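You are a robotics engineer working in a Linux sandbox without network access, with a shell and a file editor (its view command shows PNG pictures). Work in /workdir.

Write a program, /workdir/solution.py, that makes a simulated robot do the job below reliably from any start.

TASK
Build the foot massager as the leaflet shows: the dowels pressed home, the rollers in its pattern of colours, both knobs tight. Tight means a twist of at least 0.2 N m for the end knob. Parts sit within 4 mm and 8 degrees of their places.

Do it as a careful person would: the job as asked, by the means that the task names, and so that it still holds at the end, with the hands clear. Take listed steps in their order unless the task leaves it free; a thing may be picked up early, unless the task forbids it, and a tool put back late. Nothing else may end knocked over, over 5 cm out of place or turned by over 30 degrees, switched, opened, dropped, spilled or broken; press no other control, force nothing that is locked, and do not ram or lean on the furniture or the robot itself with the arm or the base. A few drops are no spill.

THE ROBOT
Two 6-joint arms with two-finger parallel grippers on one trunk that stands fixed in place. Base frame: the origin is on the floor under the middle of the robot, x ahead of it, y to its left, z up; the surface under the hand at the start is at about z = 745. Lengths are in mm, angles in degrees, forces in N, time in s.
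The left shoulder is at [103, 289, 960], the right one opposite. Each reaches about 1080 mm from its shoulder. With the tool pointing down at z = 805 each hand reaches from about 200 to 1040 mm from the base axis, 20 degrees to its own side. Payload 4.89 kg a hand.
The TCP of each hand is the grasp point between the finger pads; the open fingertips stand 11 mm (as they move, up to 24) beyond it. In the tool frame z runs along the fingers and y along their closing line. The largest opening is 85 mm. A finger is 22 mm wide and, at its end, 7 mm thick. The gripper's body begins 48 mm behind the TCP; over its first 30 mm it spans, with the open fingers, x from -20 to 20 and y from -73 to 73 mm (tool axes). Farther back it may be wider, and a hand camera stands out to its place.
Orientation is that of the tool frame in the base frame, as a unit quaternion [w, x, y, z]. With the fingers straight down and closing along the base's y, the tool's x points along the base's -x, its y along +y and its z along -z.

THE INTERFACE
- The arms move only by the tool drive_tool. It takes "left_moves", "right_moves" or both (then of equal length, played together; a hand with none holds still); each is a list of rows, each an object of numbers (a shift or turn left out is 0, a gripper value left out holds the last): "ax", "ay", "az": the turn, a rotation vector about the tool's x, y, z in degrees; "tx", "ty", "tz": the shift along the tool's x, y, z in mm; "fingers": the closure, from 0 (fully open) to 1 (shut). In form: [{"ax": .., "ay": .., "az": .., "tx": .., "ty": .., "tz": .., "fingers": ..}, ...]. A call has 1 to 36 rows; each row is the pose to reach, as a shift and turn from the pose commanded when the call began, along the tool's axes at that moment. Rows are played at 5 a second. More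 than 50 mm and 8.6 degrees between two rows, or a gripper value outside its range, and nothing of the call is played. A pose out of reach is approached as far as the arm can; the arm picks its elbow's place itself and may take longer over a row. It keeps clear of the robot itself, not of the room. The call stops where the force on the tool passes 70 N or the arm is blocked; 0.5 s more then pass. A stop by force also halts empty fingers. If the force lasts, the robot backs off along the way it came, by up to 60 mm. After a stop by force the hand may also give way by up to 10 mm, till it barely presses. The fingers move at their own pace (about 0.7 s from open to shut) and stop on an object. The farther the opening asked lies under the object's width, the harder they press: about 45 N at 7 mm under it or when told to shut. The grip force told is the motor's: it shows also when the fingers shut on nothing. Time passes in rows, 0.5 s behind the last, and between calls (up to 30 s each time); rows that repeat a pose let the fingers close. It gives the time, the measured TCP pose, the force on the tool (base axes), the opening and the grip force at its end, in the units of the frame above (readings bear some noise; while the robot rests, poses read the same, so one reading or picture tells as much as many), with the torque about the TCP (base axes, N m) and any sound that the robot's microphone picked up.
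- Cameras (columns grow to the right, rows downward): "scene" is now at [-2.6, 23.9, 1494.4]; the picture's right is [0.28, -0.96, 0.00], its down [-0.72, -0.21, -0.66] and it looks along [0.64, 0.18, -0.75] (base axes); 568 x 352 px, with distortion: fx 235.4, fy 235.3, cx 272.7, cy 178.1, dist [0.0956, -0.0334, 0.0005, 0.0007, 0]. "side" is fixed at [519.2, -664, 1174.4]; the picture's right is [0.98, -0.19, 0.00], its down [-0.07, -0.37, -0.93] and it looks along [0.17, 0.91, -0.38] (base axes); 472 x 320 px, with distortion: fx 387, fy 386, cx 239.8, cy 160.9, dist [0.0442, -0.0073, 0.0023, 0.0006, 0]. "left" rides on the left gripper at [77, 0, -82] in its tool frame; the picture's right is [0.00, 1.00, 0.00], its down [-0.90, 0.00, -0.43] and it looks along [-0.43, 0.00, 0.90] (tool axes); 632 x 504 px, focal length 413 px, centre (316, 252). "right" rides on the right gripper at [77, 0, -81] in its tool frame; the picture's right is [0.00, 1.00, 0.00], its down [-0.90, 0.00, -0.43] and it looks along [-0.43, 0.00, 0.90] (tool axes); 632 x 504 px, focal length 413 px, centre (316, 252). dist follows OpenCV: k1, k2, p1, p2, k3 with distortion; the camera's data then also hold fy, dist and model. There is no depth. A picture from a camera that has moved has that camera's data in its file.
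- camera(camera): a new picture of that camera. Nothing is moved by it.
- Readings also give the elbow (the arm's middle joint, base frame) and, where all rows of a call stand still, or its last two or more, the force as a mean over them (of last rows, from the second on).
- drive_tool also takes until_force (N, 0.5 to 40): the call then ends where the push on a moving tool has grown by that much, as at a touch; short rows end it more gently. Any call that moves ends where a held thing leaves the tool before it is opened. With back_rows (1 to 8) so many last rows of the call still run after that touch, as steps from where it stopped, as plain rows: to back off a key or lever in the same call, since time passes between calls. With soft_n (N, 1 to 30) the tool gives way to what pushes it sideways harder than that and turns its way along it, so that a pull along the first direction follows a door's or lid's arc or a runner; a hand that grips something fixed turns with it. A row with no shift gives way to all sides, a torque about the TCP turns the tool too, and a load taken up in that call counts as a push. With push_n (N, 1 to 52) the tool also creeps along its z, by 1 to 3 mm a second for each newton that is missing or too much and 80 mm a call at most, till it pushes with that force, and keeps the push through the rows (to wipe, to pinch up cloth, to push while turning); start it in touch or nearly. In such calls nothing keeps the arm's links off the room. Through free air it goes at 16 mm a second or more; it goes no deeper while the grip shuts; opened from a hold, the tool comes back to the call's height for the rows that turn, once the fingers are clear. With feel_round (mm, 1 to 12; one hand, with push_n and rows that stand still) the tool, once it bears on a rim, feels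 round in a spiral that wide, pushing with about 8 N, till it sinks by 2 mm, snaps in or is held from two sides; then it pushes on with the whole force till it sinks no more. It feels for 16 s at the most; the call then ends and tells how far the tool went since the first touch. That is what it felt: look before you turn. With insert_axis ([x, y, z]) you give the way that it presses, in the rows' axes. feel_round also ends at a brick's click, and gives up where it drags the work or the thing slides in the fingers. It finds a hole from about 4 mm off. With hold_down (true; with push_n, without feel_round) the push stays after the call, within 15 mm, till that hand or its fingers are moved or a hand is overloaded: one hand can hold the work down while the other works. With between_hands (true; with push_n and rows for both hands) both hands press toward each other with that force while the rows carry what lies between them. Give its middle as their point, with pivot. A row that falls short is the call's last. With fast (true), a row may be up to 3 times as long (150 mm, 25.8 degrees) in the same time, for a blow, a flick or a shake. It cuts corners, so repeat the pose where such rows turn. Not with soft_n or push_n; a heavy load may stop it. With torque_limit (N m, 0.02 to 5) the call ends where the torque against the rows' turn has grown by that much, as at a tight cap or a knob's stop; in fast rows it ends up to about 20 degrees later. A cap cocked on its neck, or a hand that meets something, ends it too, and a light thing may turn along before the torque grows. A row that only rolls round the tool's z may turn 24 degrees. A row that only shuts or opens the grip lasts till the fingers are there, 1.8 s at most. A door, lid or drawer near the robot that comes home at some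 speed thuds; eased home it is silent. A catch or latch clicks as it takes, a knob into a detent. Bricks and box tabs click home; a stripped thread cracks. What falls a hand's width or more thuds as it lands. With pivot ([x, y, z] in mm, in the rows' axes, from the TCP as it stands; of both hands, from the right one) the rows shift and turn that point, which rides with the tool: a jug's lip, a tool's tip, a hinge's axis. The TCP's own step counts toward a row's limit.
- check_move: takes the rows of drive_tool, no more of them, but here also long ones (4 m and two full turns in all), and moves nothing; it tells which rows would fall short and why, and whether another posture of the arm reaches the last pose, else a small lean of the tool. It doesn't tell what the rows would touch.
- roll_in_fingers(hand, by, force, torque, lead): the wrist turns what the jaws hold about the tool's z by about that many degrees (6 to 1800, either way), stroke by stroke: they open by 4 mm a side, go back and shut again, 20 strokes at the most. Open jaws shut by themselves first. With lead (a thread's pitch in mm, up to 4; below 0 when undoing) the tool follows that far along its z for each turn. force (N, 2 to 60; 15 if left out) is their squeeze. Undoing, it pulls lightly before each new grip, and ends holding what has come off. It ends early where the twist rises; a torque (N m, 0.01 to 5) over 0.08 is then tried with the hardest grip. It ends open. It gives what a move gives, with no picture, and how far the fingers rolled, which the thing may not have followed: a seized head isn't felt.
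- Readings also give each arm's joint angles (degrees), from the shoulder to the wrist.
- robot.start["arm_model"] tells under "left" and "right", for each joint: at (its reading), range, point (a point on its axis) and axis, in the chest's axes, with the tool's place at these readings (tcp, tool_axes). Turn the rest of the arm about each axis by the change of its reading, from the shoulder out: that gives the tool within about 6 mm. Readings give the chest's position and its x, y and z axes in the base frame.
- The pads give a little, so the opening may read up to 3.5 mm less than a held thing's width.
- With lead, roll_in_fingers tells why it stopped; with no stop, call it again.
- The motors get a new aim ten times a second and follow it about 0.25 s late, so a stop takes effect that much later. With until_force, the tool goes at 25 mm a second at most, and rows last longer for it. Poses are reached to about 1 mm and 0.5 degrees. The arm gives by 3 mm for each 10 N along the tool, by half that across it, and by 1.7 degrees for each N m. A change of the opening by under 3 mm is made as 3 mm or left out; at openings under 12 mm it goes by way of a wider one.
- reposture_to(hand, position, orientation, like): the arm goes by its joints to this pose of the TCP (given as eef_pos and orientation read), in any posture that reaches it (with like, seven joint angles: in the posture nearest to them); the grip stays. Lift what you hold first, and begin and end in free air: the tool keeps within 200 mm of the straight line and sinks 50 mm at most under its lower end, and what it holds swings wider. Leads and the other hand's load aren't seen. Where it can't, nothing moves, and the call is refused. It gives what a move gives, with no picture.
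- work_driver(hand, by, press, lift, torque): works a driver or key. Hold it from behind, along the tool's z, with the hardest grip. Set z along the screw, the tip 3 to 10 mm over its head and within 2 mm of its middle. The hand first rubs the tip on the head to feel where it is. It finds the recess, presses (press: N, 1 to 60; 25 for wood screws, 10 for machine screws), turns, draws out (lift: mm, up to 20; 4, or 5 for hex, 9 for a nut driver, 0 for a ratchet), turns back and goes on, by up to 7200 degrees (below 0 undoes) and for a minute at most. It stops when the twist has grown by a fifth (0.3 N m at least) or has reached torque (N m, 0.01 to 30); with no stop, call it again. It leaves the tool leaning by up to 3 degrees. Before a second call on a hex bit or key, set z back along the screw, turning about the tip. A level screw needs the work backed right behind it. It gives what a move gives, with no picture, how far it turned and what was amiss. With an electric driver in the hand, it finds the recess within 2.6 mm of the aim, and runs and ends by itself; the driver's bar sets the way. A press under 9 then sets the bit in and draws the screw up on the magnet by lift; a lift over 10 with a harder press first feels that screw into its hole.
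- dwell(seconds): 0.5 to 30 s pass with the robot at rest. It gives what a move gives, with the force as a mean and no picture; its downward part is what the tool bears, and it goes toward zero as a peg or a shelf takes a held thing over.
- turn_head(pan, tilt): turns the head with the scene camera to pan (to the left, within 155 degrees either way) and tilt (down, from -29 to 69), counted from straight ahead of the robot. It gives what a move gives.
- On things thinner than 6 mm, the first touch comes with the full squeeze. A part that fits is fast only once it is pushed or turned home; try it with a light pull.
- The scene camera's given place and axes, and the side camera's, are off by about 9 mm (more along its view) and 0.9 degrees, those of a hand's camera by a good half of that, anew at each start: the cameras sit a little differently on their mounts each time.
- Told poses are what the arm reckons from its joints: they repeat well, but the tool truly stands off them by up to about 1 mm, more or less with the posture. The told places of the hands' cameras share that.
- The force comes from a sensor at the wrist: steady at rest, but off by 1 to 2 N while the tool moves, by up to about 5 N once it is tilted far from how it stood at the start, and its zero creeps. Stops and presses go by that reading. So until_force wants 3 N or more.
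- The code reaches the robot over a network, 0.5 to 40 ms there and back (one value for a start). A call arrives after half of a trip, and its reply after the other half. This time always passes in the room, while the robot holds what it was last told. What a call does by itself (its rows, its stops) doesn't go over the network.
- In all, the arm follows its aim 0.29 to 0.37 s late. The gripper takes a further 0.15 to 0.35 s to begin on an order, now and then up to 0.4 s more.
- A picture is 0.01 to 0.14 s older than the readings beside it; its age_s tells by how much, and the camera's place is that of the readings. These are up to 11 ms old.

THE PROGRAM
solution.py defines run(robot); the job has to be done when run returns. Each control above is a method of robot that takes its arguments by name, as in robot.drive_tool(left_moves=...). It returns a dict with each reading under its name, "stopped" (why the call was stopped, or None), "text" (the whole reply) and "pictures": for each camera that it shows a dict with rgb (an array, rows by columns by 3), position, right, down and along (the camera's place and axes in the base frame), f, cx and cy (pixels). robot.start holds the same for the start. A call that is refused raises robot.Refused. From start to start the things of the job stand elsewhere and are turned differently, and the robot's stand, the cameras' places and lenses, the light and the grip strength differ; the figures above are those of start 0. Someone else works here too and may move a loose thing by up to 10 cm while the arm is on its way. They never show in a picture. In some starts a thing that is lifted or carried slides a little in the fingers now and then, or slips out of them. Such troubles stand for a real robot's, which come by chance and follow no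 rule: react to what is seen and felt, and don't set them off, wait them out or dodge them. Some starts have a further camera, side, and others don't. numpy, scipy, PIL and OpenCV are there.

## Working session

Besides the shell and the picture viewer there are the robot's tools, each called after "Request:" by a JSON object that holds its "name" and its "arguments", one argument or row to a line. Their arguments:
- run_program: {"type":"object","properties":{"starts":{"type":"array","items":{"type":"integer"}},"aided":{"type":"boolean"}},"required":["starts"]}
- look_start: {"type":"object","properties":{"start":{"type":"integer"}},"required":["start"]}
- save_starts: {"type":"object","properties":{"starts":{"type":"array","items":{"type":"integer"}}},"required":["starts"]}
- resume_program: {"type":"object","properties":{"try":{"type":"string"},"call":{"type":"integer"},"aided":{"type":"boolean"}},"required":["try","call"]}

Start 0 reads:
t: 0.0
left_eef_pos: [500.8, 421.9, 1059.0]
left_orientation: [0.001, 0.0, 1.0, 0.0]
left_force: [0.0, 0.0, 0.0]
left_moment: [0.0, 0.0, 0.0]
left_finger_gap: 85.1
left_grasp_force: 0.1
left_joint angles: [-18.0, -8.7, 0.0, 110.3, 101.7, 90.0, -18.0]
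left_elbow: [0.9, 393.9, 1380.0]
right_eef_pos: [558.9, -44.9, 1013.6]
right_orientation: [0.0, 0.0, 1.0, 0.0]
right_force: [0.0, 0.0, 0.0]
right_moment: [0.0, 0.0, 0.0]
right_finger_gap: 85.1
right_grasp_force: 0.1
right_joint angles: [24.5, 18.2, 0.0, 87.9, 106.1, 90.0, 24.5]
right_elbow: [178.1, -359.1, 1364.1]
chest position: [0.1, 0.1, 960.0]
chest axes: [[1.0, 0.0, 0.0], [0.0, 1.0, 0.0], [0.0, 0.0, 1.0]]
head pan, tilt: [16.0, 48.6]
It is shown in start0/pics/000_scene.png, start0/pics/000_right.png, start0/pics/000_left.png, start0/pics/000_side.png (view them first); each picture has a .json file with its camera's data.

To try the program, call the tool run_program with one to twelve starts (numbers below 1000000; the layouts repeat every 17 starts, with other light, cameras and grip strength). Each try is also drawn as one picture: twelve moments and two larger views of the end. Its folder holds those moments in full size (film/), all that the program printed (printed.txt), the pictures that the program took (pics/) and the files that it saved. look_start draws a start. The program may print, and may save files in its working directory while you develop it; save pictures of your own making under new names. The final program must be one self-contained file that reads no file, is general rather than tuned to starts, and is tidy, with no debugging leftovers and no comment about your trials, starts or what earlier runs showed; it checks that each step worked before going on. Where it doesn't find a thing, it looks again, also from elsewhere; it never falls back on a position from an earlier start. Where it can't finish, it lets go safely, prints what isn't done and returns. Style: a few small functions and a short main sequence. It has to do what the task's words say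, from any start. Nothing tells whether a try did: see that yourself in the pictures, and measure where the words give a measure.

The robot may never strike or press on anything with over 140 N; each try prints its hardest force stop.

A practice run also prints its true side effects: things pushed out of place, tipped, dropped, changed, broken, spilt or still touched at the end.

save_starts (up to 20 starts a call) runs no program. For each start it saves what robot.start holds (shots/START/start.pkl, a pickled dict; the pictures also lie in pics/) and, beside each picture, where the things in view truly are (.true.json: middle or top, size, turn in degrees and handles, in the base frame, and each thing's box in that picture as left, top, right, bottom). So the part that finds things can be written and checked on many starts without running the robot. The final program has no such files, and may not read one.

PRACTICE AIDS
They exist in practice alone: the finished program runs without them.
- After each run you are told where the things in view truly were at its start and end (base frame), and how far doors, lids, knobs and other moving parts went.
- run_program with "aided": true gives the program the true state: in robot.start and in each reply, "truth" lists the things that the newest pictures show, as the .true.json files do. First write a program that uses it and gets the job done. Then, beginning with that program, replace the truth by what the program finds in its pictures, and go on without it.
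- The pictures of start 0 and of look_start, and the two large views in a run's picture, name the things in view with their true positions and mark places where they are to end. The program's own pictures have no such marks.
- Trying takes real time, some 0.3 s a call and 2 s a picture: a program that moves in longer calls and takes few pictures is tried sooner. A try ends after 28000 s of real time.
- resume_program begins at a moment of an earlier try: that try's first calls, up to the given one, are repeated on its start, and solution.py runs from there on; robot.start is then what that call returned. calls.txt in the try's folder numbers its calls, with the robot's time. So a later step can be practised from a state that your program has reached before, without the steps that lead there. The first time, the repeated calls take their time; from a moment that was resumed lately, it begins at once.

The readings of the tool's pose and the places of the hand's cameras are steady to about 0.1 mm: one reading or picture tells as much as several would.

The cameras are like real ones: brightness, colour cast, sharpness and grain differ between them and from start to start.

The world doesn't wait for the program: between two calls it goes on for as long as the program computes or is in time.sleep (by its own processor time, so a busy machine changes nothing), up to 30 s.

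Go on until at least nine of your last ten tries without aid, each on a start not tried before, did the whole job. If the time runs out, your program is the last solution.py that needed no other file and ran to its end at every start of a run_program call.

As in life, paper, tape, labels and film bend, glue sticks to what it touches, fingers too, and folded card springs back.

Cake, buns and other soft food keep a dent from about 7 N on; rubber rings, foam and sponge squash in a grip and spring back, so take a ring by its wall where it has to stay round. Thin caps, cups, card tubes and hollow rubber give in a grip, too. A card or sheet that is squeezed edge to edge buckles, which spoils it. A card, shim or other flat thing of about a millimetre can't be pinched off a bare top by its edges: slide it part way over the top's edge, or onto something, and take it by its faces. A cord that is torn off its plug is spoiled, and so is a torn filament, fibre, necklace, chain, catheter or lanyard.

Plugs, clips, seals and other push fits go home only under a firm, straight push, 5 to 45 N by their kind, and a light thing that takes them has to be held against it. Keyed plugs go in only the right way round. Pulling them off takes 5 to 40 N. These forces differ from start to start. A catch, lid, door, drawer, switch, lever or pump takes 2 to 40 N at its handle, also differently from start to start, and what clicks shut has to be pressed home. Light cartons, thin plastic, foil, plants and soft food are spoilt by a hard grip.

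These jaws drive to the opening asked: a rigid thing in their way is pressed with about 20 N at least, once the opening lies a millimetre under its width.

```bash
cd /workdir; ls -laR . | head -60; cat start0/pics/*.json; nproc; free -g; python3 -V
```

```text
.:
total 16
drwxr-xr-x  4 agent agent 4096 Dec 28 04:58 .
drwxr-xr-x 22 root  root  4096 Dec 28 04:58 ..
drwxr-xr-x  2 agent agent 4096 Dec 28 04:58 pics
drwxr-xr-x  3 agent agent 4096 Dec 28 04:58 start0

./pics:
total 8
drwxr-xr-x 2 agent agent 4096 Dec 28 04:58 .
drwxr-xr-x 4 agent agent 4096 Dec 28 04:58 ..

./start0:
total 12
drwxr-xr-x 3 agent agent 4096 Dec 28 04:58 .
drwxr-xr-x 4 agent agent 4096 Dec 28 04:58 ..
drwxr-xr-x 2 agent agent 4096 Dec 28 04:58 pics

./start0/pics:
total 1384
drwxr-xr-x 2 agent agent   4096 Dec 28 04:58 .
drwxr-xr-x 3 agent agent   4096 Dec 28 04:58 ..
-rw-r--r-- 1 agent agent    192 Jan  1  1970 000_left.json
-rw-r--r-- 1 agent agent 452901 Jan  1  1970 000_left.png
-rw-r--r-- 1 agent agent    193 Jan  1  1970 000_right.json
-rw-r--r-- 1 agent agent 416382 Jan  1  1970 000_right.png
-rw-r--r-- 1 agent agent    270 Jan  1  1970 000_scene.json
-rw-r--r-- 1 agent agent 300910 Jan  1  1970 000_scene.png
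-rw-r--r-- 1 agent agent    273 Jan  1  1970 000_side.json
-rw-r--r-- 1 agent agent 215346 Jan  1  1970 000_side.png
{"position": [422.2, 422.2, 1140.4], "right": [0.0019, 1.0, 0.0009], "down": [0.9023, -0.0021, 0.431], "along": [0.431, -0.0001, -0.9023], "f": 413.3, "cx": 316.0, "cy": 252.0, "age_s": 0.049}{"position": [481.2, -45.0, 1093.4], "right": [0.0021, 1.0, 0.0009], "down": [0.9028, -0.0023, 0.4301], "along": [0.4301, -0.0002, -0.9028], "f": 413.3, "cx": 316.0, "cy": 252.0, "age_s": 0.04}{"position": [-2.6, 23.9, 1494.4], "right": [0.2762, -0.9611, 0.0], "down": [-0.7208, -0.2071, -0.6614], "along": [0.6357, 0.1827, -0.75], "f": 235.4, "cx": 272.7, "cy": 178.1, "fy": 235.3, "dist": [0.0956, -0.0334, 0.0005, 0.0007, 0], "model": "radial", "age_s": 0.047}{"position": [519.2, -664.0, 1174.4], "right": [0.9826, -0.1858, 0.0], "down": [-0.0702, -0.3713, -0.9259], "along": [0.172, 0.9097, -0.3779], "f": 387.0, "cx": 239.8, "cy": 160.9, "fy": 386.0, "dist": [0.0442, -0.0073, 0.0023, 0.0006, 0], "model": "radial", "age_s": 0.09}2
               total        used        free      shared  buff/cache   available
Mem:               3           0           3           0           0           3
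Swap:              0           0           0
Python 3.13.15
```

View /workdir/start0/pics/000_scene.png

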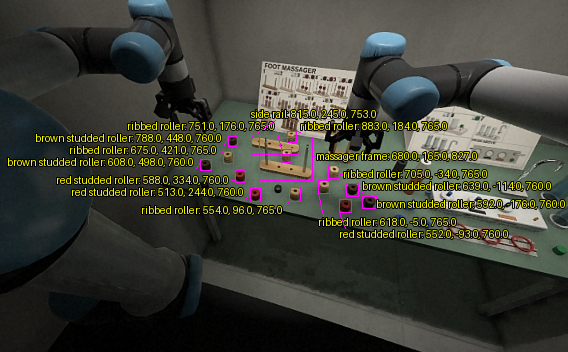

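View /workdir/start0/pics/000_right.png

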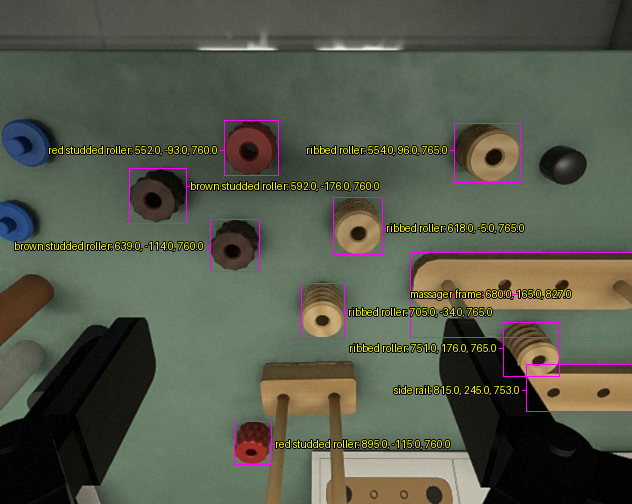

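View /workdir/start0/pics/000_left.png

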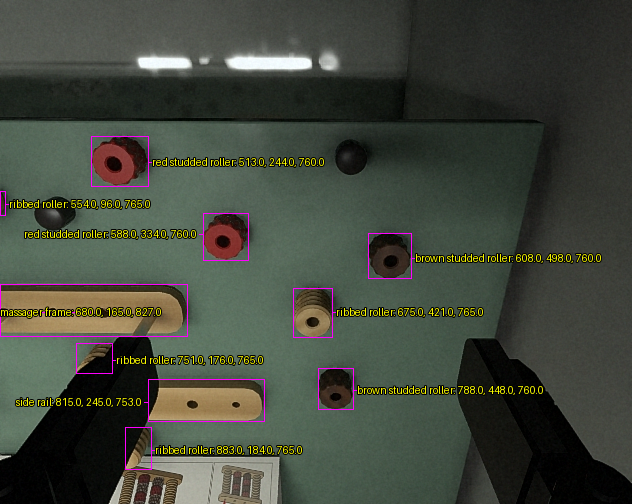

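View /workdir/start0/pics/000_side.png

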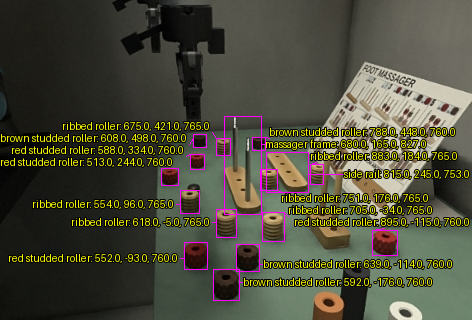

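Request:
{"name": "save_starts", "arguments": {
  "starts": [0,1,2,3,4,5,6,7,8,9,10,11,12,13,14,15,16]
}}

```text
shots/0: start.pkl, pics/000_scene.true.json, pics/000_right.true.json, pics/000_left.true.json, pics/000_side.true.json
shots/1: start.pkl, pics/000_scene.true.json, pics/000_right.true.json, pics/000_left.true.json, pics/000_side.true.json
shots/2: start.pkl, pics/000_scene.true.json, pics/000_right.true.json, pics/000_left.true.json, pics/000_side.true.json
shots/3: start.pkl, pics/000_scene.true.json, pics/000_right.true.json, pics/000_left.true.json, pics/000_side.true.json
shots/4: start.pkl, pics/000_scene.true.json, pics/000_right.true.json, pics/000_left.true.json, pics/000_side.true.json
shots/5: start.pkl, pics/000_scene.true.json, pics/000_right.true.json, pics/000_left.true.json, pics/000_side.true.json
shots/6: start.pkl, pics/000_scene.true.json, pics/000_right.true.json, pics/000_left.true.json, pics/000_side.true.json
shots/7: start.pkl, pics/000_scene.true.json, pics/000_right.true.json, pics/000_left.true.json, pics/000_side.true.json
shots/8: start.pkl, pics/000_scene.true.json, pics/000_right.true.json, pics/000_left.true.json, pics/000_side.true.json
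shots/9: start.pkl, pics/000_scene.true.json, pics/000_right.true.json, pics/000_left.true.json, pics/000_side.true.json
shots/10: start.pkl, pics/000_scene.true.json, pics/000_right.true.json, pics/000_left.true.json, pics/000_side.true.json
shots/11: start.pkl, pics/000_scene.true.json, pics/000_right.true.json, pics/000_left.true.json, pics/000_side.true.json
shots/12: start.pkl, pics/000_scene.true.json, pics/000_right.true.json, pics/000_left.true.json, pics/000_side.true.json
shots/13: start.pkl, pics/000_scene.true.json, pics/000_right.true.json, pics/000_left.true.json, pics/000_side.true.json
shots/14: start.pkl, pics/000_scene.true.json, pics/000_right.true.json, pics/000_left.true.json, pics/000_side.true.json
shots/15: start.pkl, pics/000_scene.true.json, pics/000_right.true.json, pics/000_left.true.json, pics/000_side.true.json
shots/16: start.pkl, pics/000_scene.true.json, pics/000_right.true.json, pics/000_left.true.json, pics/000_side.true.json
```

```bash
cd /workdir; ls shots/0 shots/0/pics; cat shots/0/pics/000_scene.true.json; echo; python3 -c "
import pickle
s=pickle.load(open('shots/0/start.pkl','rb'))
for k,v in s.items():
    if k=='pictures':
        for c,p in v.items(): print(c,{a:(b.shape if a=='rgb' else b) for a,b in p.items()})
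    else: print(k,':',v)
"; pip list 2>/dev/null; which gcc g++ cc clang
```

```text
shots/0:
pics
start.pkl

shots/0/pics:
000_left.json
000_left.png
000_left.true.json
000_right.json
000_right.png
000_right.true.json
000_scene.json
000_scene.png
000_scene.true.json
000_side.json
000_side.png
000_side.true.json
{"time_s": 0.0, "things": [{"name": "massager frame", "centre": [680.0, 165.0, 827.0], "size": [226.0, 54.0, 164.0], "yaw": -90.0, "tilt": 0, "foot_top_z": [745.0, 909.0], "box": [259, 137, 312, 180]}, {"name": "ribbed roller", "centre": [554.0, 96.0, 765.0], "size": [39.0, 39.0, 40.0], "yaw": -57.0, "tilt": 0, "foot_top_z": [745.0, 785.0], "box": [289, 187, 300, 201]}, {"name": "ribbed roller", "centre": [883.0, 184.0, 765.0], "size": [39.0, 39.0, 40.0], "yaw": -158.0, "tilt": 0, "foot_top_z": [745.0, 785.0], "box": [287, 131, 296, 142]}, {"name": "ribbed roller", "centre": [618.0, -5.0, 765.0], "size": [39.0, 39.0, 40.0], "yaw": -3.0, "tilt": 0, "foot_top_z": [745.0, 785.0], "box": [318, 180, 329, 193]}, {"name": "brown studded roller", "centre": [608.0, 498.0, 760.0], "size": [39.0, 39.0, 30.0], "yaw": -134.0, "tilt": 0, "foot_top_z": [745.0, 775.0], "box": [200, 159, 211, 170]}, {"name": "red studded roller", "centre": [513.0, 244.0, 760.0], "size": [39.0, 39.0, 30.0], "yaw": 142.0, "tilt": 0, "foot_top_z": [745.0, 775.0], "box": [250, 188, 260, 201]}, {"name": "brown studded roller", "centre": [592.0, -176.0, 760.0], "size": [39.0, 39.0, 30.0], "yaw": 179.0, "tilt": 0, "foot_top_z": [745.0, 775.0], "box": [362, 196, 376, 208]}, {"name": "red studded roller", "centre": [895.0, -115.0, 760.0], "size": [39.0, 39.0, 30.0], "yaw": 80.0, "tilt": 0, "foot_top_z": [745.0, 775.0]}, {"name": "red studded roller", "centre": [588.0, 334.0, 760.0], "size": [39.0, 39.0,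 30.0], "yaw": 95.0, "tilt": 0, "foot_top_z": [745.0, 775.0], "box": [235, 170, 245, 182]}, {"name": "brown studded roller", "centre": [639.0, -114.0, 760.0], "size": [39.0, 39.0, 30.0], "yaw": 4.0, "tilt": 0, "foot_top_z": [745.0, 775.0], "box": [346, 183, 358, 196]}, {"name": "red studded roller", "centre": [552.0, -93.0, 760.0], "size": [39.0, 39.0, 30.0], "yaw": -72.0, "tilt": 0, "foot_top_z": [745.0, 775.0], "box": [339, 199, 351, 212]}, {"name": "brown studded roller", "centre": [788.0, 448.0, 760.0], "size": [39.0, 39.0, 30.0], "yaw": -118.0, "tilt": 0, "foot_top_z": [745.0, 775.0], "box": [228, 136, 237, 146]}, {"name": "ribbed roller", "centre": [675.0, 421.0, 765.0], "size": [39.0, 39.0, 40.0], "yaw": -11.0, "tilt": 0, "foot_top_z": [745.0, 785.0], "box": [223, 151, 233, 163]}, {"name": "ribbed roller", "centre": [705.0, -34.0, 765.0], "size": [39.0, 39.0, 40.0], "yaw": -117.0, "tilt": 0, "foot_top_z": [745.0, 785.0], "box": [328, 165, 339, 178]}, {"name": "ribbed roller", "centre": [751.0, 176.0, 765.0], "size": [39.0, 39.0, 40.0], "yaw": -105.0, "tilt": 0, "foot_top_z": [745.0, 785.0], "box": [281, 149, 291, 162]}, {"name": "side rail", "centre": [815.0, 245.0, 753.0], "size": [226.0, 54.0, 16.0], "yaw": -90.0, "tilt": 0, "foot_top_z": [745.0, 761.0], "box": [251, 137, 299, 154]}]}
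stopped : None
text : t: 0.0
left_eef_pos: [500.8, 421.9, 1059.0]
left_orientation: [0.001, 0.0, 1.0, 0.0]
left_force: [0.0, 0.0, 0.0]
left_moment: [0.0, 0.0, 0.0]
left_finger_gap: 85.1
left_grasp_force: 0.1
left_joint angles: [-18.0, -8.7, 0.0, 110.3, 101.7, 90.0, -18.0]
left_elbow: [0.9, 393.9, 1380.0]
right_eef_pos: [558.9, -44.9, 1013.6]
right_orientation: [0.0, 0.0, 1.0, 0.0]
right_force: [0.0, 0.0, 0.0]
right_moment: [0.0, 0.0, 0.0]
right_finger_gap: 85.1
right_grasp_force: 0.1
right_joint angles: [24.5, 18.2, 0.0, 87.9, 106.1, 90.0, 24.5]
right_elbow: [178.1, -359.1, 1364.1]
chest position: [0.1, 0.1, 960.0]
chest axes: [[1.0, 0.0, 0.0], [0.0, 1.0, 0.0], [0.0, 0.0, 1.0]]
head pan, tilt: [16.0, 48.6]
t : 0.0
left_eef_pos : [500.8, 421.9, 1059.0]
left_orientation : [0.001, 0.0, 1.0, 0.0]
left_force : [0.0, 0.0, 0.0]
left_moment : [0.0, 0.0, 0.0]
left_finger_gap : 85.1
left_grasp_force : 0.1
left_joint angles : [-18.0, -8.7, 0.0, 110.3, 101.7, 90.0, -18.0]
left_elbow : [0.9, 393.9, 1380.0]
right_eef_pos : [558.9, -44.9, 1013.6]
right_orientation : [0.0, 0.0, 1.0, 0.0]
right_force : [0.0, 0.0, 0.0]
right_moment : [0.0, 0.0, 0.0]
right_finger_gap : 85.1
right_grasp_force : 0.1
right_joint angles : [24.5, 18.2, 0.0, 87.9, 106.1, 90.0, 24.5]
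right_elbow : [178.1, -359.1, 1364.1]
chest position : [0.1, 0.1, 960.0]
chest axes : [[1.0, 0.0, 0.0], [0.0, 1.0, 0.0], [0.0, 0.0, 1.0]]
head pan, tilt : [16.0, 48.6]
scene {'position': array([  -2.6,   23.9, 1494.4]), 'right': array([ 0.2762, -0.9611,  0.    ]), 'down': array([-0.7208, -0.2071, -0.6614]), 'along': array([ 0.6357,  0.1827, -0.75  ]), 'f': 235.4, 'cx': 272.7, 'cy': 178.1, 'fy': 235.3, 'dist': array([ 0.0956, -0.0334,  0.0005,  0.0007,  0.    ]), 'model': 'radial', 'age_s': 0.047, 'rgb': (352, 568, 3)}
right {'position': array([ 481.2,  -45. , 1093.4]), 'right': array([2.1e-03, 1.0e+00, 9.0e-04]), 'down': array([ 0.9028, -0.0023,  0.4301]), 'along': array([ 4.301e-01, -2.000e-04, -9.028e-01]), 'f': 413.3, 'cx': 316.0, 'cy': 252.0, 'age_s': 0.04, 'rgb': (504, 632, 3)}
left {'position': array([ 422.2,  422.2, 1140.4]), 'right': array([1.9e-03, 1.0e+00, 9.0e-04]), 'down': array([ 0.9023, -0.0021,  0.431 ]), 'along': array([ 4.310e-01, -1.000e-04, -9.023e-01]), 'f': 413.3, 'cx': 316.0, 'cy': 252.0, 'age_s': 0.049, 'rgb': (504, 632, 3)}
side {'position': array([ 519.2, -664. , 1174.4]), 'right': array([ 0.9826, -0.1858,  0.    ]), 'down': array([-0.0702, -0.3713, -0.9259]), 'along': array([ 0.172 ,  0.9097, -0.3779]), 'f': 387.0, 'cx': 239.8, 'cy': 160.9, 'fy': 386.0, 'dist': array([ 0.0442, -0.0073,  0.0023,  0.0006,  0.    ]), 'model': 'radial', 'age_s': 0.09, 'rgb': (320, 472, 3)}
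arm_model : {'left': {'at': [-17.97, -8.7, 0.0, 110.35, 101.72, 90.01, -17.96], 'range': [[-170.0, 170.0], [-95.0, 112.0], [0.0, 0.0], [2.0, 164.0], [-66.0, 273.0], [-170.0, 170.0], [-175.0, 175.0]], 'point': [[60.0, 420.0, 0.0], [102.6, 288.7, 0.0], [102.6, 288.7, 0.0], [1.0, 393.5, 420.1], [366.2, 511.9, 341.0], [405.4, 391.1, 341.0], [500.6, 422.0, 241.1]], 'axis': [[0.0, 0.0, -1.0], [-0.3085, 0.9512, 0.0], [0.0, 0.0, 0.0], [-0.3085, 0.9512, 0.0], [0.3085, -0.9512, 0.0], [0.9512, 0.3085, 0.0013], [-0.0011, -0.0006, 1.0]], 'slides': [False, False, False, False, False, False, False], 'tcp': [500.8, 422.1, 99.1], 'tool_axes': [[-1.0, -0.0001, -0.0011], [-0.0001, 1.0, 0.0006], [0.0011, 0.0006, -1.0]]}, 'right': {'at': [24.52, 18.18, 0.0, 87.87, 106.09, 90.0, 24.52], 'range': [[-170.0, 170.0], [-95.0, 112.0], [0.0, 0.0], [2.0, 164.0], [-66.0, 273.0], [-170.0, 170.0], [-175.0, 175.0]], 'point': [[60.0, -420.0, 0.0], [2.7, -294.4, 0.0], [2.7, -294.4, 0.0], [177.8, -358.6, 403.8], [520.5, -202.2, 295.3], [467.8, -86.7, 295.3], [558.8, -45.2, 195.4]], 'axis': [[0.0, 0.0, 1.0], [-0.4151, 0.9098, 0.0], [0.0, 0.0, 0.0], [-0.4151, 0.9098, 0.0], [0.4151, -0.9098, 0.0], [-0.9098, -0.4151, -0.0005], [0.0005, 0.0002, -1.0]], 'slides': [False, False, False, False, False, False, False], 'tcp': [558.9, -45.1, 53.4], 'tool_axes': [[-1.0, 0.0, -0.0005], [0.0, 1.0, 0.0002], [0.0005, 0.0002, -1.0]]}}which: no gcc in (/usr/local/sbin:/usr/local/bin:/usr/sbin:/usr/bin:/sbin:/bin)
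which: no g++ in (/usr/local/sbin:/usr/local/bin:/usr/sbin:/usr/bin:/sbin:/bin)
which: no cc in (/usr/local/sbin:/usr/local/bin:/usr/sbin:/usr/bin:/sbin:/bin)
which: no clang in (/usr/local/sbin:/usr/local/bin:/usr/sbin:/usr/bin:/sbin:/bin)
```

```bash
cd /workdir; python3 -c "
import pickle,cv2,numpy as np, json, glob
print(cv2.__version__, np.__version__)
import scipy; print(scipy.__version__)
for i in range(17):
    s=pickle.load(open(f'shots/{i}/start.pkl','rb'))
    th={}
    for f in glob.glob(f'shots/{i}/pics/*.true.json'):
        for t in json.load(open(f))['things']:
            th[(t['name'],tuple(t['centre']))]=t
    from collections import Counter
    print(i,s['left_eef_pos'],s['right_eef_pos'],s['chest position'],s['head pan, tilt'],list(s['pictures']),dict(Counter(k[0] for k in th)))
    for k,t in th.items():
        if 'roller' not in k[0]: print('    ',t['name'],t['centre'],t['size'],t['yaw'],t['foot_top_z'])
ims=[]
for i in range(17):
    s=pickle.load(open(f'shots/{i}/start.pkl','rb'))
    ims.append(s['pictures']['scene']['rgb'])
    print({c:(p['rgb'].shape,p['f']) for c,p in s['pictures'].items()})
"; python3 -c "
import importlib.metadata as m
print([(d.name,d.version) for d in m.distributions()])"
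```

```text
4.12.0 2.3.5
1.16.1
0 [500.8, 421.9, 1059.0] [558.9, -44.9, 1013.6] [0.1, 0.1, 960.0] [16.0, 48.6] ['scene', 'right', 'left', 'side'] {'massager frame': 1, 'ribbed roller': 6, 'brown studded roller': 4, 'red studded roller': 4, 'side rail': 1}
     massager frame [680.0, 165.0, 827.0] [226.0, 54.0, 164.0] -90.0 [745.0, 909.0]
     side rail [815.0, 245.0, 753.0] [226.0, 54.0, 16.0] -90.0 [745.0, 761.0]
1 [473.0, -33.2, 1103.0] [507.5, -540.0, 997.8] [0.0, 0.0, 959.9] [-41.0, 46.2] ['scene', 'right', 'left', 'side'] {'massager frame': 1, 'ribbed roller': 6, 'brown studded roller': 4, 'red studded roller': 4, 'side rail': 1}
     massager frame [673.0, -333.0, 827.0] [226.0, 54.0, 164.0] -135.0 [745.0, 909.0]
     side rail [911.0, -345.0, 753.0] [226.0, 54.0, 16.0] -140.0 [745.0, 761.0]
2 [560.6, 482.6, 1091.2] [560.3, 12.6, 1037.8] [-0.1, 0.0, 960.1] [15.4, 43.1] ['scene', 'right', 'left', 'side'] {'massager frame': 1, 'ribbed roller': 6, 'brown studded roller': 4, 'red studded roller': 4, 'side rail': 1}
     massager frame [781.0, 204.0, 827.0] [226.0, 54.0, 164.0] -89.0 [745.0, 909.0]
     side rail [908.0, 282.0, 753.0] [226.0, 54.0, 16.0] 59.0 [745.0, 761.0]
3 [491.1, 347.1, 1096.5] [539.0, -153.7, 1048.0] [0.1, -0.1, 959.8] [8.9, 43.4] ['scene', 'right', 'left', 'side'] {'massager frame': 1, 'ribbed roller': 6, 'brown studded roller': 4, 'red studded roller': 4, 'side rail': 1}
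     massager frame [755.0, 146.0, 827.0] [226.0, 54.0, 164.0] -93.0 [745.0, 909.0]
     side rail [915.0, 195.0, 753.0] [226.0, 54.0, 16.0] -90.0 [745.0, 761.0]
4 [557.7, 405.8, 1094.2] [605.9, -164.4, 1019.1] [-0.0, 0.1, 960.1] [6.8, 44.3] ['scene', 'right', 'left', 'side'] {'massager frame': 1, 'ribbed roller': 6, 'brown studded roller': 4, 'red studded roller': 4, 'side rail': 1}
     massager frame [780.0, 115.0, 827.0] [226.0, 54.0, 164.0] -90.0 [745.0, 909.0]
     side rail [920.0, 196.0, 753.0] [226.0, 54.0, 16.0] -90.0 [745.0, 761.0]
5 [553.7, 467.9, 1091.5] [615.0, -112.4, 1051.3] [-0.1, -0.2, 960.0] [13.0, 45.8] ['scene', 'right', 'left', 'side'] {'massager frame': 1, 'ribbed roller': 6, 'brown studded roller': 4, 'red studded roller': 4, 'side rail': 1}
     massager frame [716.0, 205.0, 827.0] [226.0, 54.0, 164.0] -91.0 [745.0, 909.0]
     side rail [879.0, 137.0, 753.0] [226.0, 54.0, 16.0] -102.0 [745.0, 761.0]
6 [387.7, 405.2, 1082.6] [560.3, 2.7, 1055.9] [-0.1, 0.0, 960.2] [6.6, 42.9] ['scene', 'right', 'left', 'side'] {'massager frame': 1, 'ribbed roller': 6, 'brown studded roller': 4, 'red studded roller': 4, 'side rail': 1}
     massager frame [797.0, 170.0, 827.0] [226.0, 54.0, 164.0] -79.0 [745.0, 909.0]
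     side rail [963.0, 181.0, 753.0] [226.0, 54.0, 16.0] 90.0 [745.0, 761.0]
7 [511.8, 428.2, 993.9] [546.2, -125.8, 1005.4] [-0.0, 0.1, 959.9] [8.3, 42.7] ['scene', 'right', 'left', 'side'] {'massager frame': 1, 'ribbed roller': 6, 'brown studded roller': 4, 'red studded roller': 4, 'side rail': 1}
     massager frame [766.0, 89.0, 827.0] [226.0, 54.0, 164.0] -98.0 [745.0, 909.0]
     side rail [886.0, 97.0, 753.0] [226.0, 54.0, 16.0] 82.0 [745.0, 761.0]
8 [709.8, 350.4, 996.3] [547.4, -122.9, 1005.2] [0.0, 0.1, 960.0] [-1.5, 45.3] ['scene', 'right', 'left', 'side'] {'massager frame': 1, 'ribbed roller': 6, 'brown studded roller': 4, 'red studded roller': 4, 'side rail': 1}
     massager frame [730.0, 115.0, 827.0] [226.0, 54.0, 164.0] -90.0 [745.0, 909.0]
     side rail [853.0, 277.0, 753.0] [226.0, 54.0, 16.0] -106.0 [745.0, 761.0]
9 [479.8, 357.9, 1082.9] [558.0, -47.4, 1038.7] [-0.0, -0.0, 960.0] [14.3, 50.0] ['scene', 'right', 'left', 'side'] {'massager frame': 1, 'ribbed roller': 6, 'brown studded roller': 4, 'red studded roller': 4, 'side rail': 1}
     massager frame [619.0, 179.0, 827.0] [226.0, 54.0, 164.0] -92.0 [745.0, 909.0]
     side rail [775.0, 207.0, 753.0] [226.0, 54.0, 16.0] 74.0 [745.0, 761.0]
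10 [527.3, 369.4, 1091.0] [553.1, -92.7, 1001.0] [0.1, 0.0, 959.9] [6.2, 44.0] ['scene', 'right', 'left', 'side'] {'massager frame': 1, 'ribbed roller': 6, 'brown studded roller': 4, 'red studded roller': 4, 'side rail': 1}
     massager frame [730.0, 115.0, 827.0] [226.0, 54.0, 164.0] -90.0 [745.0, 909.0]
     side rail [901.0, 90.0, 753.0] [226.0, 54.0, 16.0] -107.0 [745.0, 761.0]
11 [531.4, 394.2, 1029.3] [553.2, -88.9, 1049.7] [0.1, -0.1, 960.0] [10.7, 46.9] ['scene', 'right', 'left', 'side'] {'massager frame': 1, 'ribbed roller': 6, 'brown studded roller': 4, 'red studded roller': 4, 'side rail': 1}
     massager frame [691.0, 225.0, 827.0] [226.0, 54.0, 164.0] -92.0 [745.0, 909.0]
     side rail [841.0, 301.0, 753.0] [226.0, 54.0, 16.0] -90.0 [745.0, 761.0]
12 [557.6, 390.2, 1011.2] [559.4, -32.0, 1061.1] [0.0, -0.0, 960.1] [11.9, 43.7] ['scene', 'right', 'left', 'side'] {'massager frame': 1, 'ribbed roller': 6, 'brown studded roller': 4, 'red studded roller': 4, 'side rail': 1}
     massager frame [717.0, 131.0, 827.0] [226.0, 54.0, 164.0] 100.0 [745.0, 909.0]
     side rail [915.0, 195.0, 753.0] [226.0, 54.0, 16.0] -90.0 [745.0, 761.0]
13 [471.9, 422.0, 1067.6] [559.2, -34.6, 998.6] [-0.0, 0.0, 960.1] [12.5, 46.7] ['scene', 'right', 'left', 'side'] {'massager frame': 1, 'ribbed roller': 6, 'brown studded roller': 4, 'red studded roller': 4, 'side rail': 1}
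     massager frame [713.0, 173.0, 827.0] [226.0, 54.0, 164.0] -89.0 [745.0, 909.0]
     side rail [877.0, 386.0, 753.0] [226.0, 54.0, 16.0] 76.0 [745.0, 761.0]
14 [419.8, 371.5, 1042.4] [549.2, -112.8, 1080.0] [-0.0, -0.0, 960.0] [10.3, 48.0] ['scene', 'right', 'left', 'side'] {'massager frame': 1, 'ribbed roller': 6, 'brown studded roller': 4, 'red studded roller': 4, 'side rail': 1}
     massager frame [683.0, 104.0, 827.0] [226.0, 54.0, 164.0] -94.0 [745.0, 909.0]
     side rail [799.0, 111.0, 753.0] [226.0, 54.0, 16.0] 86.0 [745.0, 761.0]
15 [493.9, 358.2, 997.3] [555.1, -78.7, 1052.0] [-0.2, -0.1, 959.9] [8.0, 45.5] ['scene', 'right', 'left', 'side'] {'massager frame': 1, 'ribbed roller': 6, 'brown studded roller': 4, 'red studded roller': 4, 'side rail': 1}
     massager frame [746.0, 152.0, 827.0] [226.0, 54.0, 164.0] 107.0 [745.0, 909.0]
     side rail [922.0, 164.0, 753.0] [226.0, 54.0, 16.0] -90.0 [745.0, 761.0]
16 [577.5, 350.4, 1079.0] [539.4, -153.1, 1079.9] [0.1, 0.1, 960.1] [3.6, 52.9] ['scene', 'right', 'left', 'side'] {'massager frame': 1, 'ribbed roller': 6, 'brown studded roller': 4, 'red studded roller': 4, 'side rail': 1}
     massager frame [510.0, 108.0, 827.0] [226.0, 54.0, 164.0] -94.0 [745.0, 909.0]
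     side rail [665.0, 195.0, 753.0] [226.0, 54.0, 16.0] -90.0 [745.0, 761.0]
{'scene': ((352, 568, 3), 235.4), 'right': ((504, 632, 3), 413.3), 'left': ((504, 632, 3), 413.3), 'side': ((320, 472, 3), 387.0)}
{'scene': ((352, 568, 3), 231.3), 'right': ((504, 632, 3), 413.3), 'left': ((504, 632, 3), 413.3), 'side': ((320, 472, 3), 410.2)}
{'scene': ((352, 568, 3), 223.6), 'right': ((504, 632, 3), 413.3), 'left': ((504, 632, 3), 413.3), 'side': ((320, 472, 3), 411.1)}
{'scene': ((352, 568, 3), 228.0), 'right': ((504, 632, 3), 413.3), 'left': ((504, 632, 3), 413.3), 'side': ((320, 472, 3), 396.5)}
{'scene': ((352, 568, 3), 263.0), 'right': ((504, 632, 3), 413.3), 'left': ((504, 632, 3), 413.3), 'side': ((320, 472, 3), 425.8)}
{'scene': ((352, 568, 3), 215.3), 'right': ((504, 632, 3), 413.3), 'left': ((504, 632, 3), 413.3), 'side': ((320, 472, 3), 426.2)}
{'scene': ((352, 568, 3), 267.7), 'right': ((504, 632, 3), 413.3), 'left': ((504, 632, 3), 413.3), 'side': ((320, 472, 3), 381.0)}
{'scene': ((352, 568, 3), 248.4), 'right': ((504, 632, 3), 413.3), 'left': ((504, 632, 3), 413.3), 'side': ((320, 472, 3), 404.5)}
{'scene': ((352, 568, 3), 212.7), 'right': ((504, 632, 3), 413.3), 'left': ((504, 632, 3), 413.3), 'side': ((320, 472, 3), 426.2)}
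{'scene': ((352, 568, 3), 264.0), 'right': ((504, 632, 3), 413.3), 'left': ((504, 632, 3), 413.3), 'side': ((320, 472, 3), 426.2)}
{'scene': ((352, 568, 3), 270.9), 'right': ((504, 632, 3), 413.3), 'left': ((504, 632, 3), 413.3), 'side': ((320, 472, 3), 395.8)}
{'scene': ((352, 568, 3), 239.7), 'right': ((504, 632, 3), 413.3), 'left': ((504, 632, 3), 413.3), 'side': ((320, 472, 3), 426.2)}
{'scene': ((352, 568, 3), 284.9), 'right': ((504, 632, 3), 413.3), 'left': ((504, 632, 3), 413.3), 'side': ((320, 472, 3), 393.4)}
{'scene': ((352, 568, 3), 256.8), 'right': ((504, 632, 3), 413.3), 'left': ((504, 632, 3), 413.3), 'side': ((320, 472, 3), 426.2)}
{'scene': ((352, 568, 3), 215.3), 'right': ((504, 632, 3), 413.3), 'left': ((504, 632, 3), 413.3), 'side': ((320, 472, 3), 407.4)}
{'scene': ((352, 568, 3), 280.7), 'right': ((504, 632, 3), 413.3), 'left': ((504, 632, 3), 413.3), 'side': ((320, 472, 3), 425.2)}
{'scene': ((352, 568, 3), 271.9), 'right': ((504, 632, 3), 413.3), 'left': ((504, 632, 3), 413.3), 'side': ((320, 472, 3), 426.2)}
[('opencv-python-headless', '4.12.0.88'), ('PyOpenGL', '3.1.10'), ('scipy', '1.16.1'), ('pillow', '12.3.0'), ('fsspec', '2024.12.0'), ('numpy', '2.3.5'), ('absl-py', '2.2.2'), ('glfw', '2.10.0'), ('mujoco', '3.10.0'), ('etils', '1.12.0'), ('typing_extensions', '4.15.0'), ('importlib_resources', '6.4.4'), ('zipp', '3.21.0')]
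```

```bash
cd /workdir; mkdir -p v; python3 -c "
import pickle,cv2,numpy as np
def sheet(ims,cols):
    h,w=ims[0].shape[:2]
    rows=-(-len(ims)//cols)
    o=np.zeros((rows*h,cols*w,3),np.uint8)
    for i,m in enumerate(ims): o[i//cols*h:i//cols*h+h,i%cols*w:i%cols*w+w]=m
    return o[...,::-1]
S=[pickle.load(open(f'shots/{i}/start.pkl','rb')) for i in range(17)]
cv2.imwrite('v/sc1.png',sheet([s['pictures']['scene']['rgb'] for s in S[:9]],3))
cv2.imwrite('v/sc2.png',sheet([s['pictures']['scene']['rgb'] for s in S[9:]],3))
cv2.imwrite('v/sd1.png',sheet([s['pictures']['side']['rgb'] for s in S],4))
cv2.imwrite('v/s0.png',cv2.resize(S[0]['pictures']['scene']['rgb'][50:260,180:480,::-1],None,fx=5,fy=5,interpolation=cv2.INTER_CUBIC))
"
```

```text
(no output)
```

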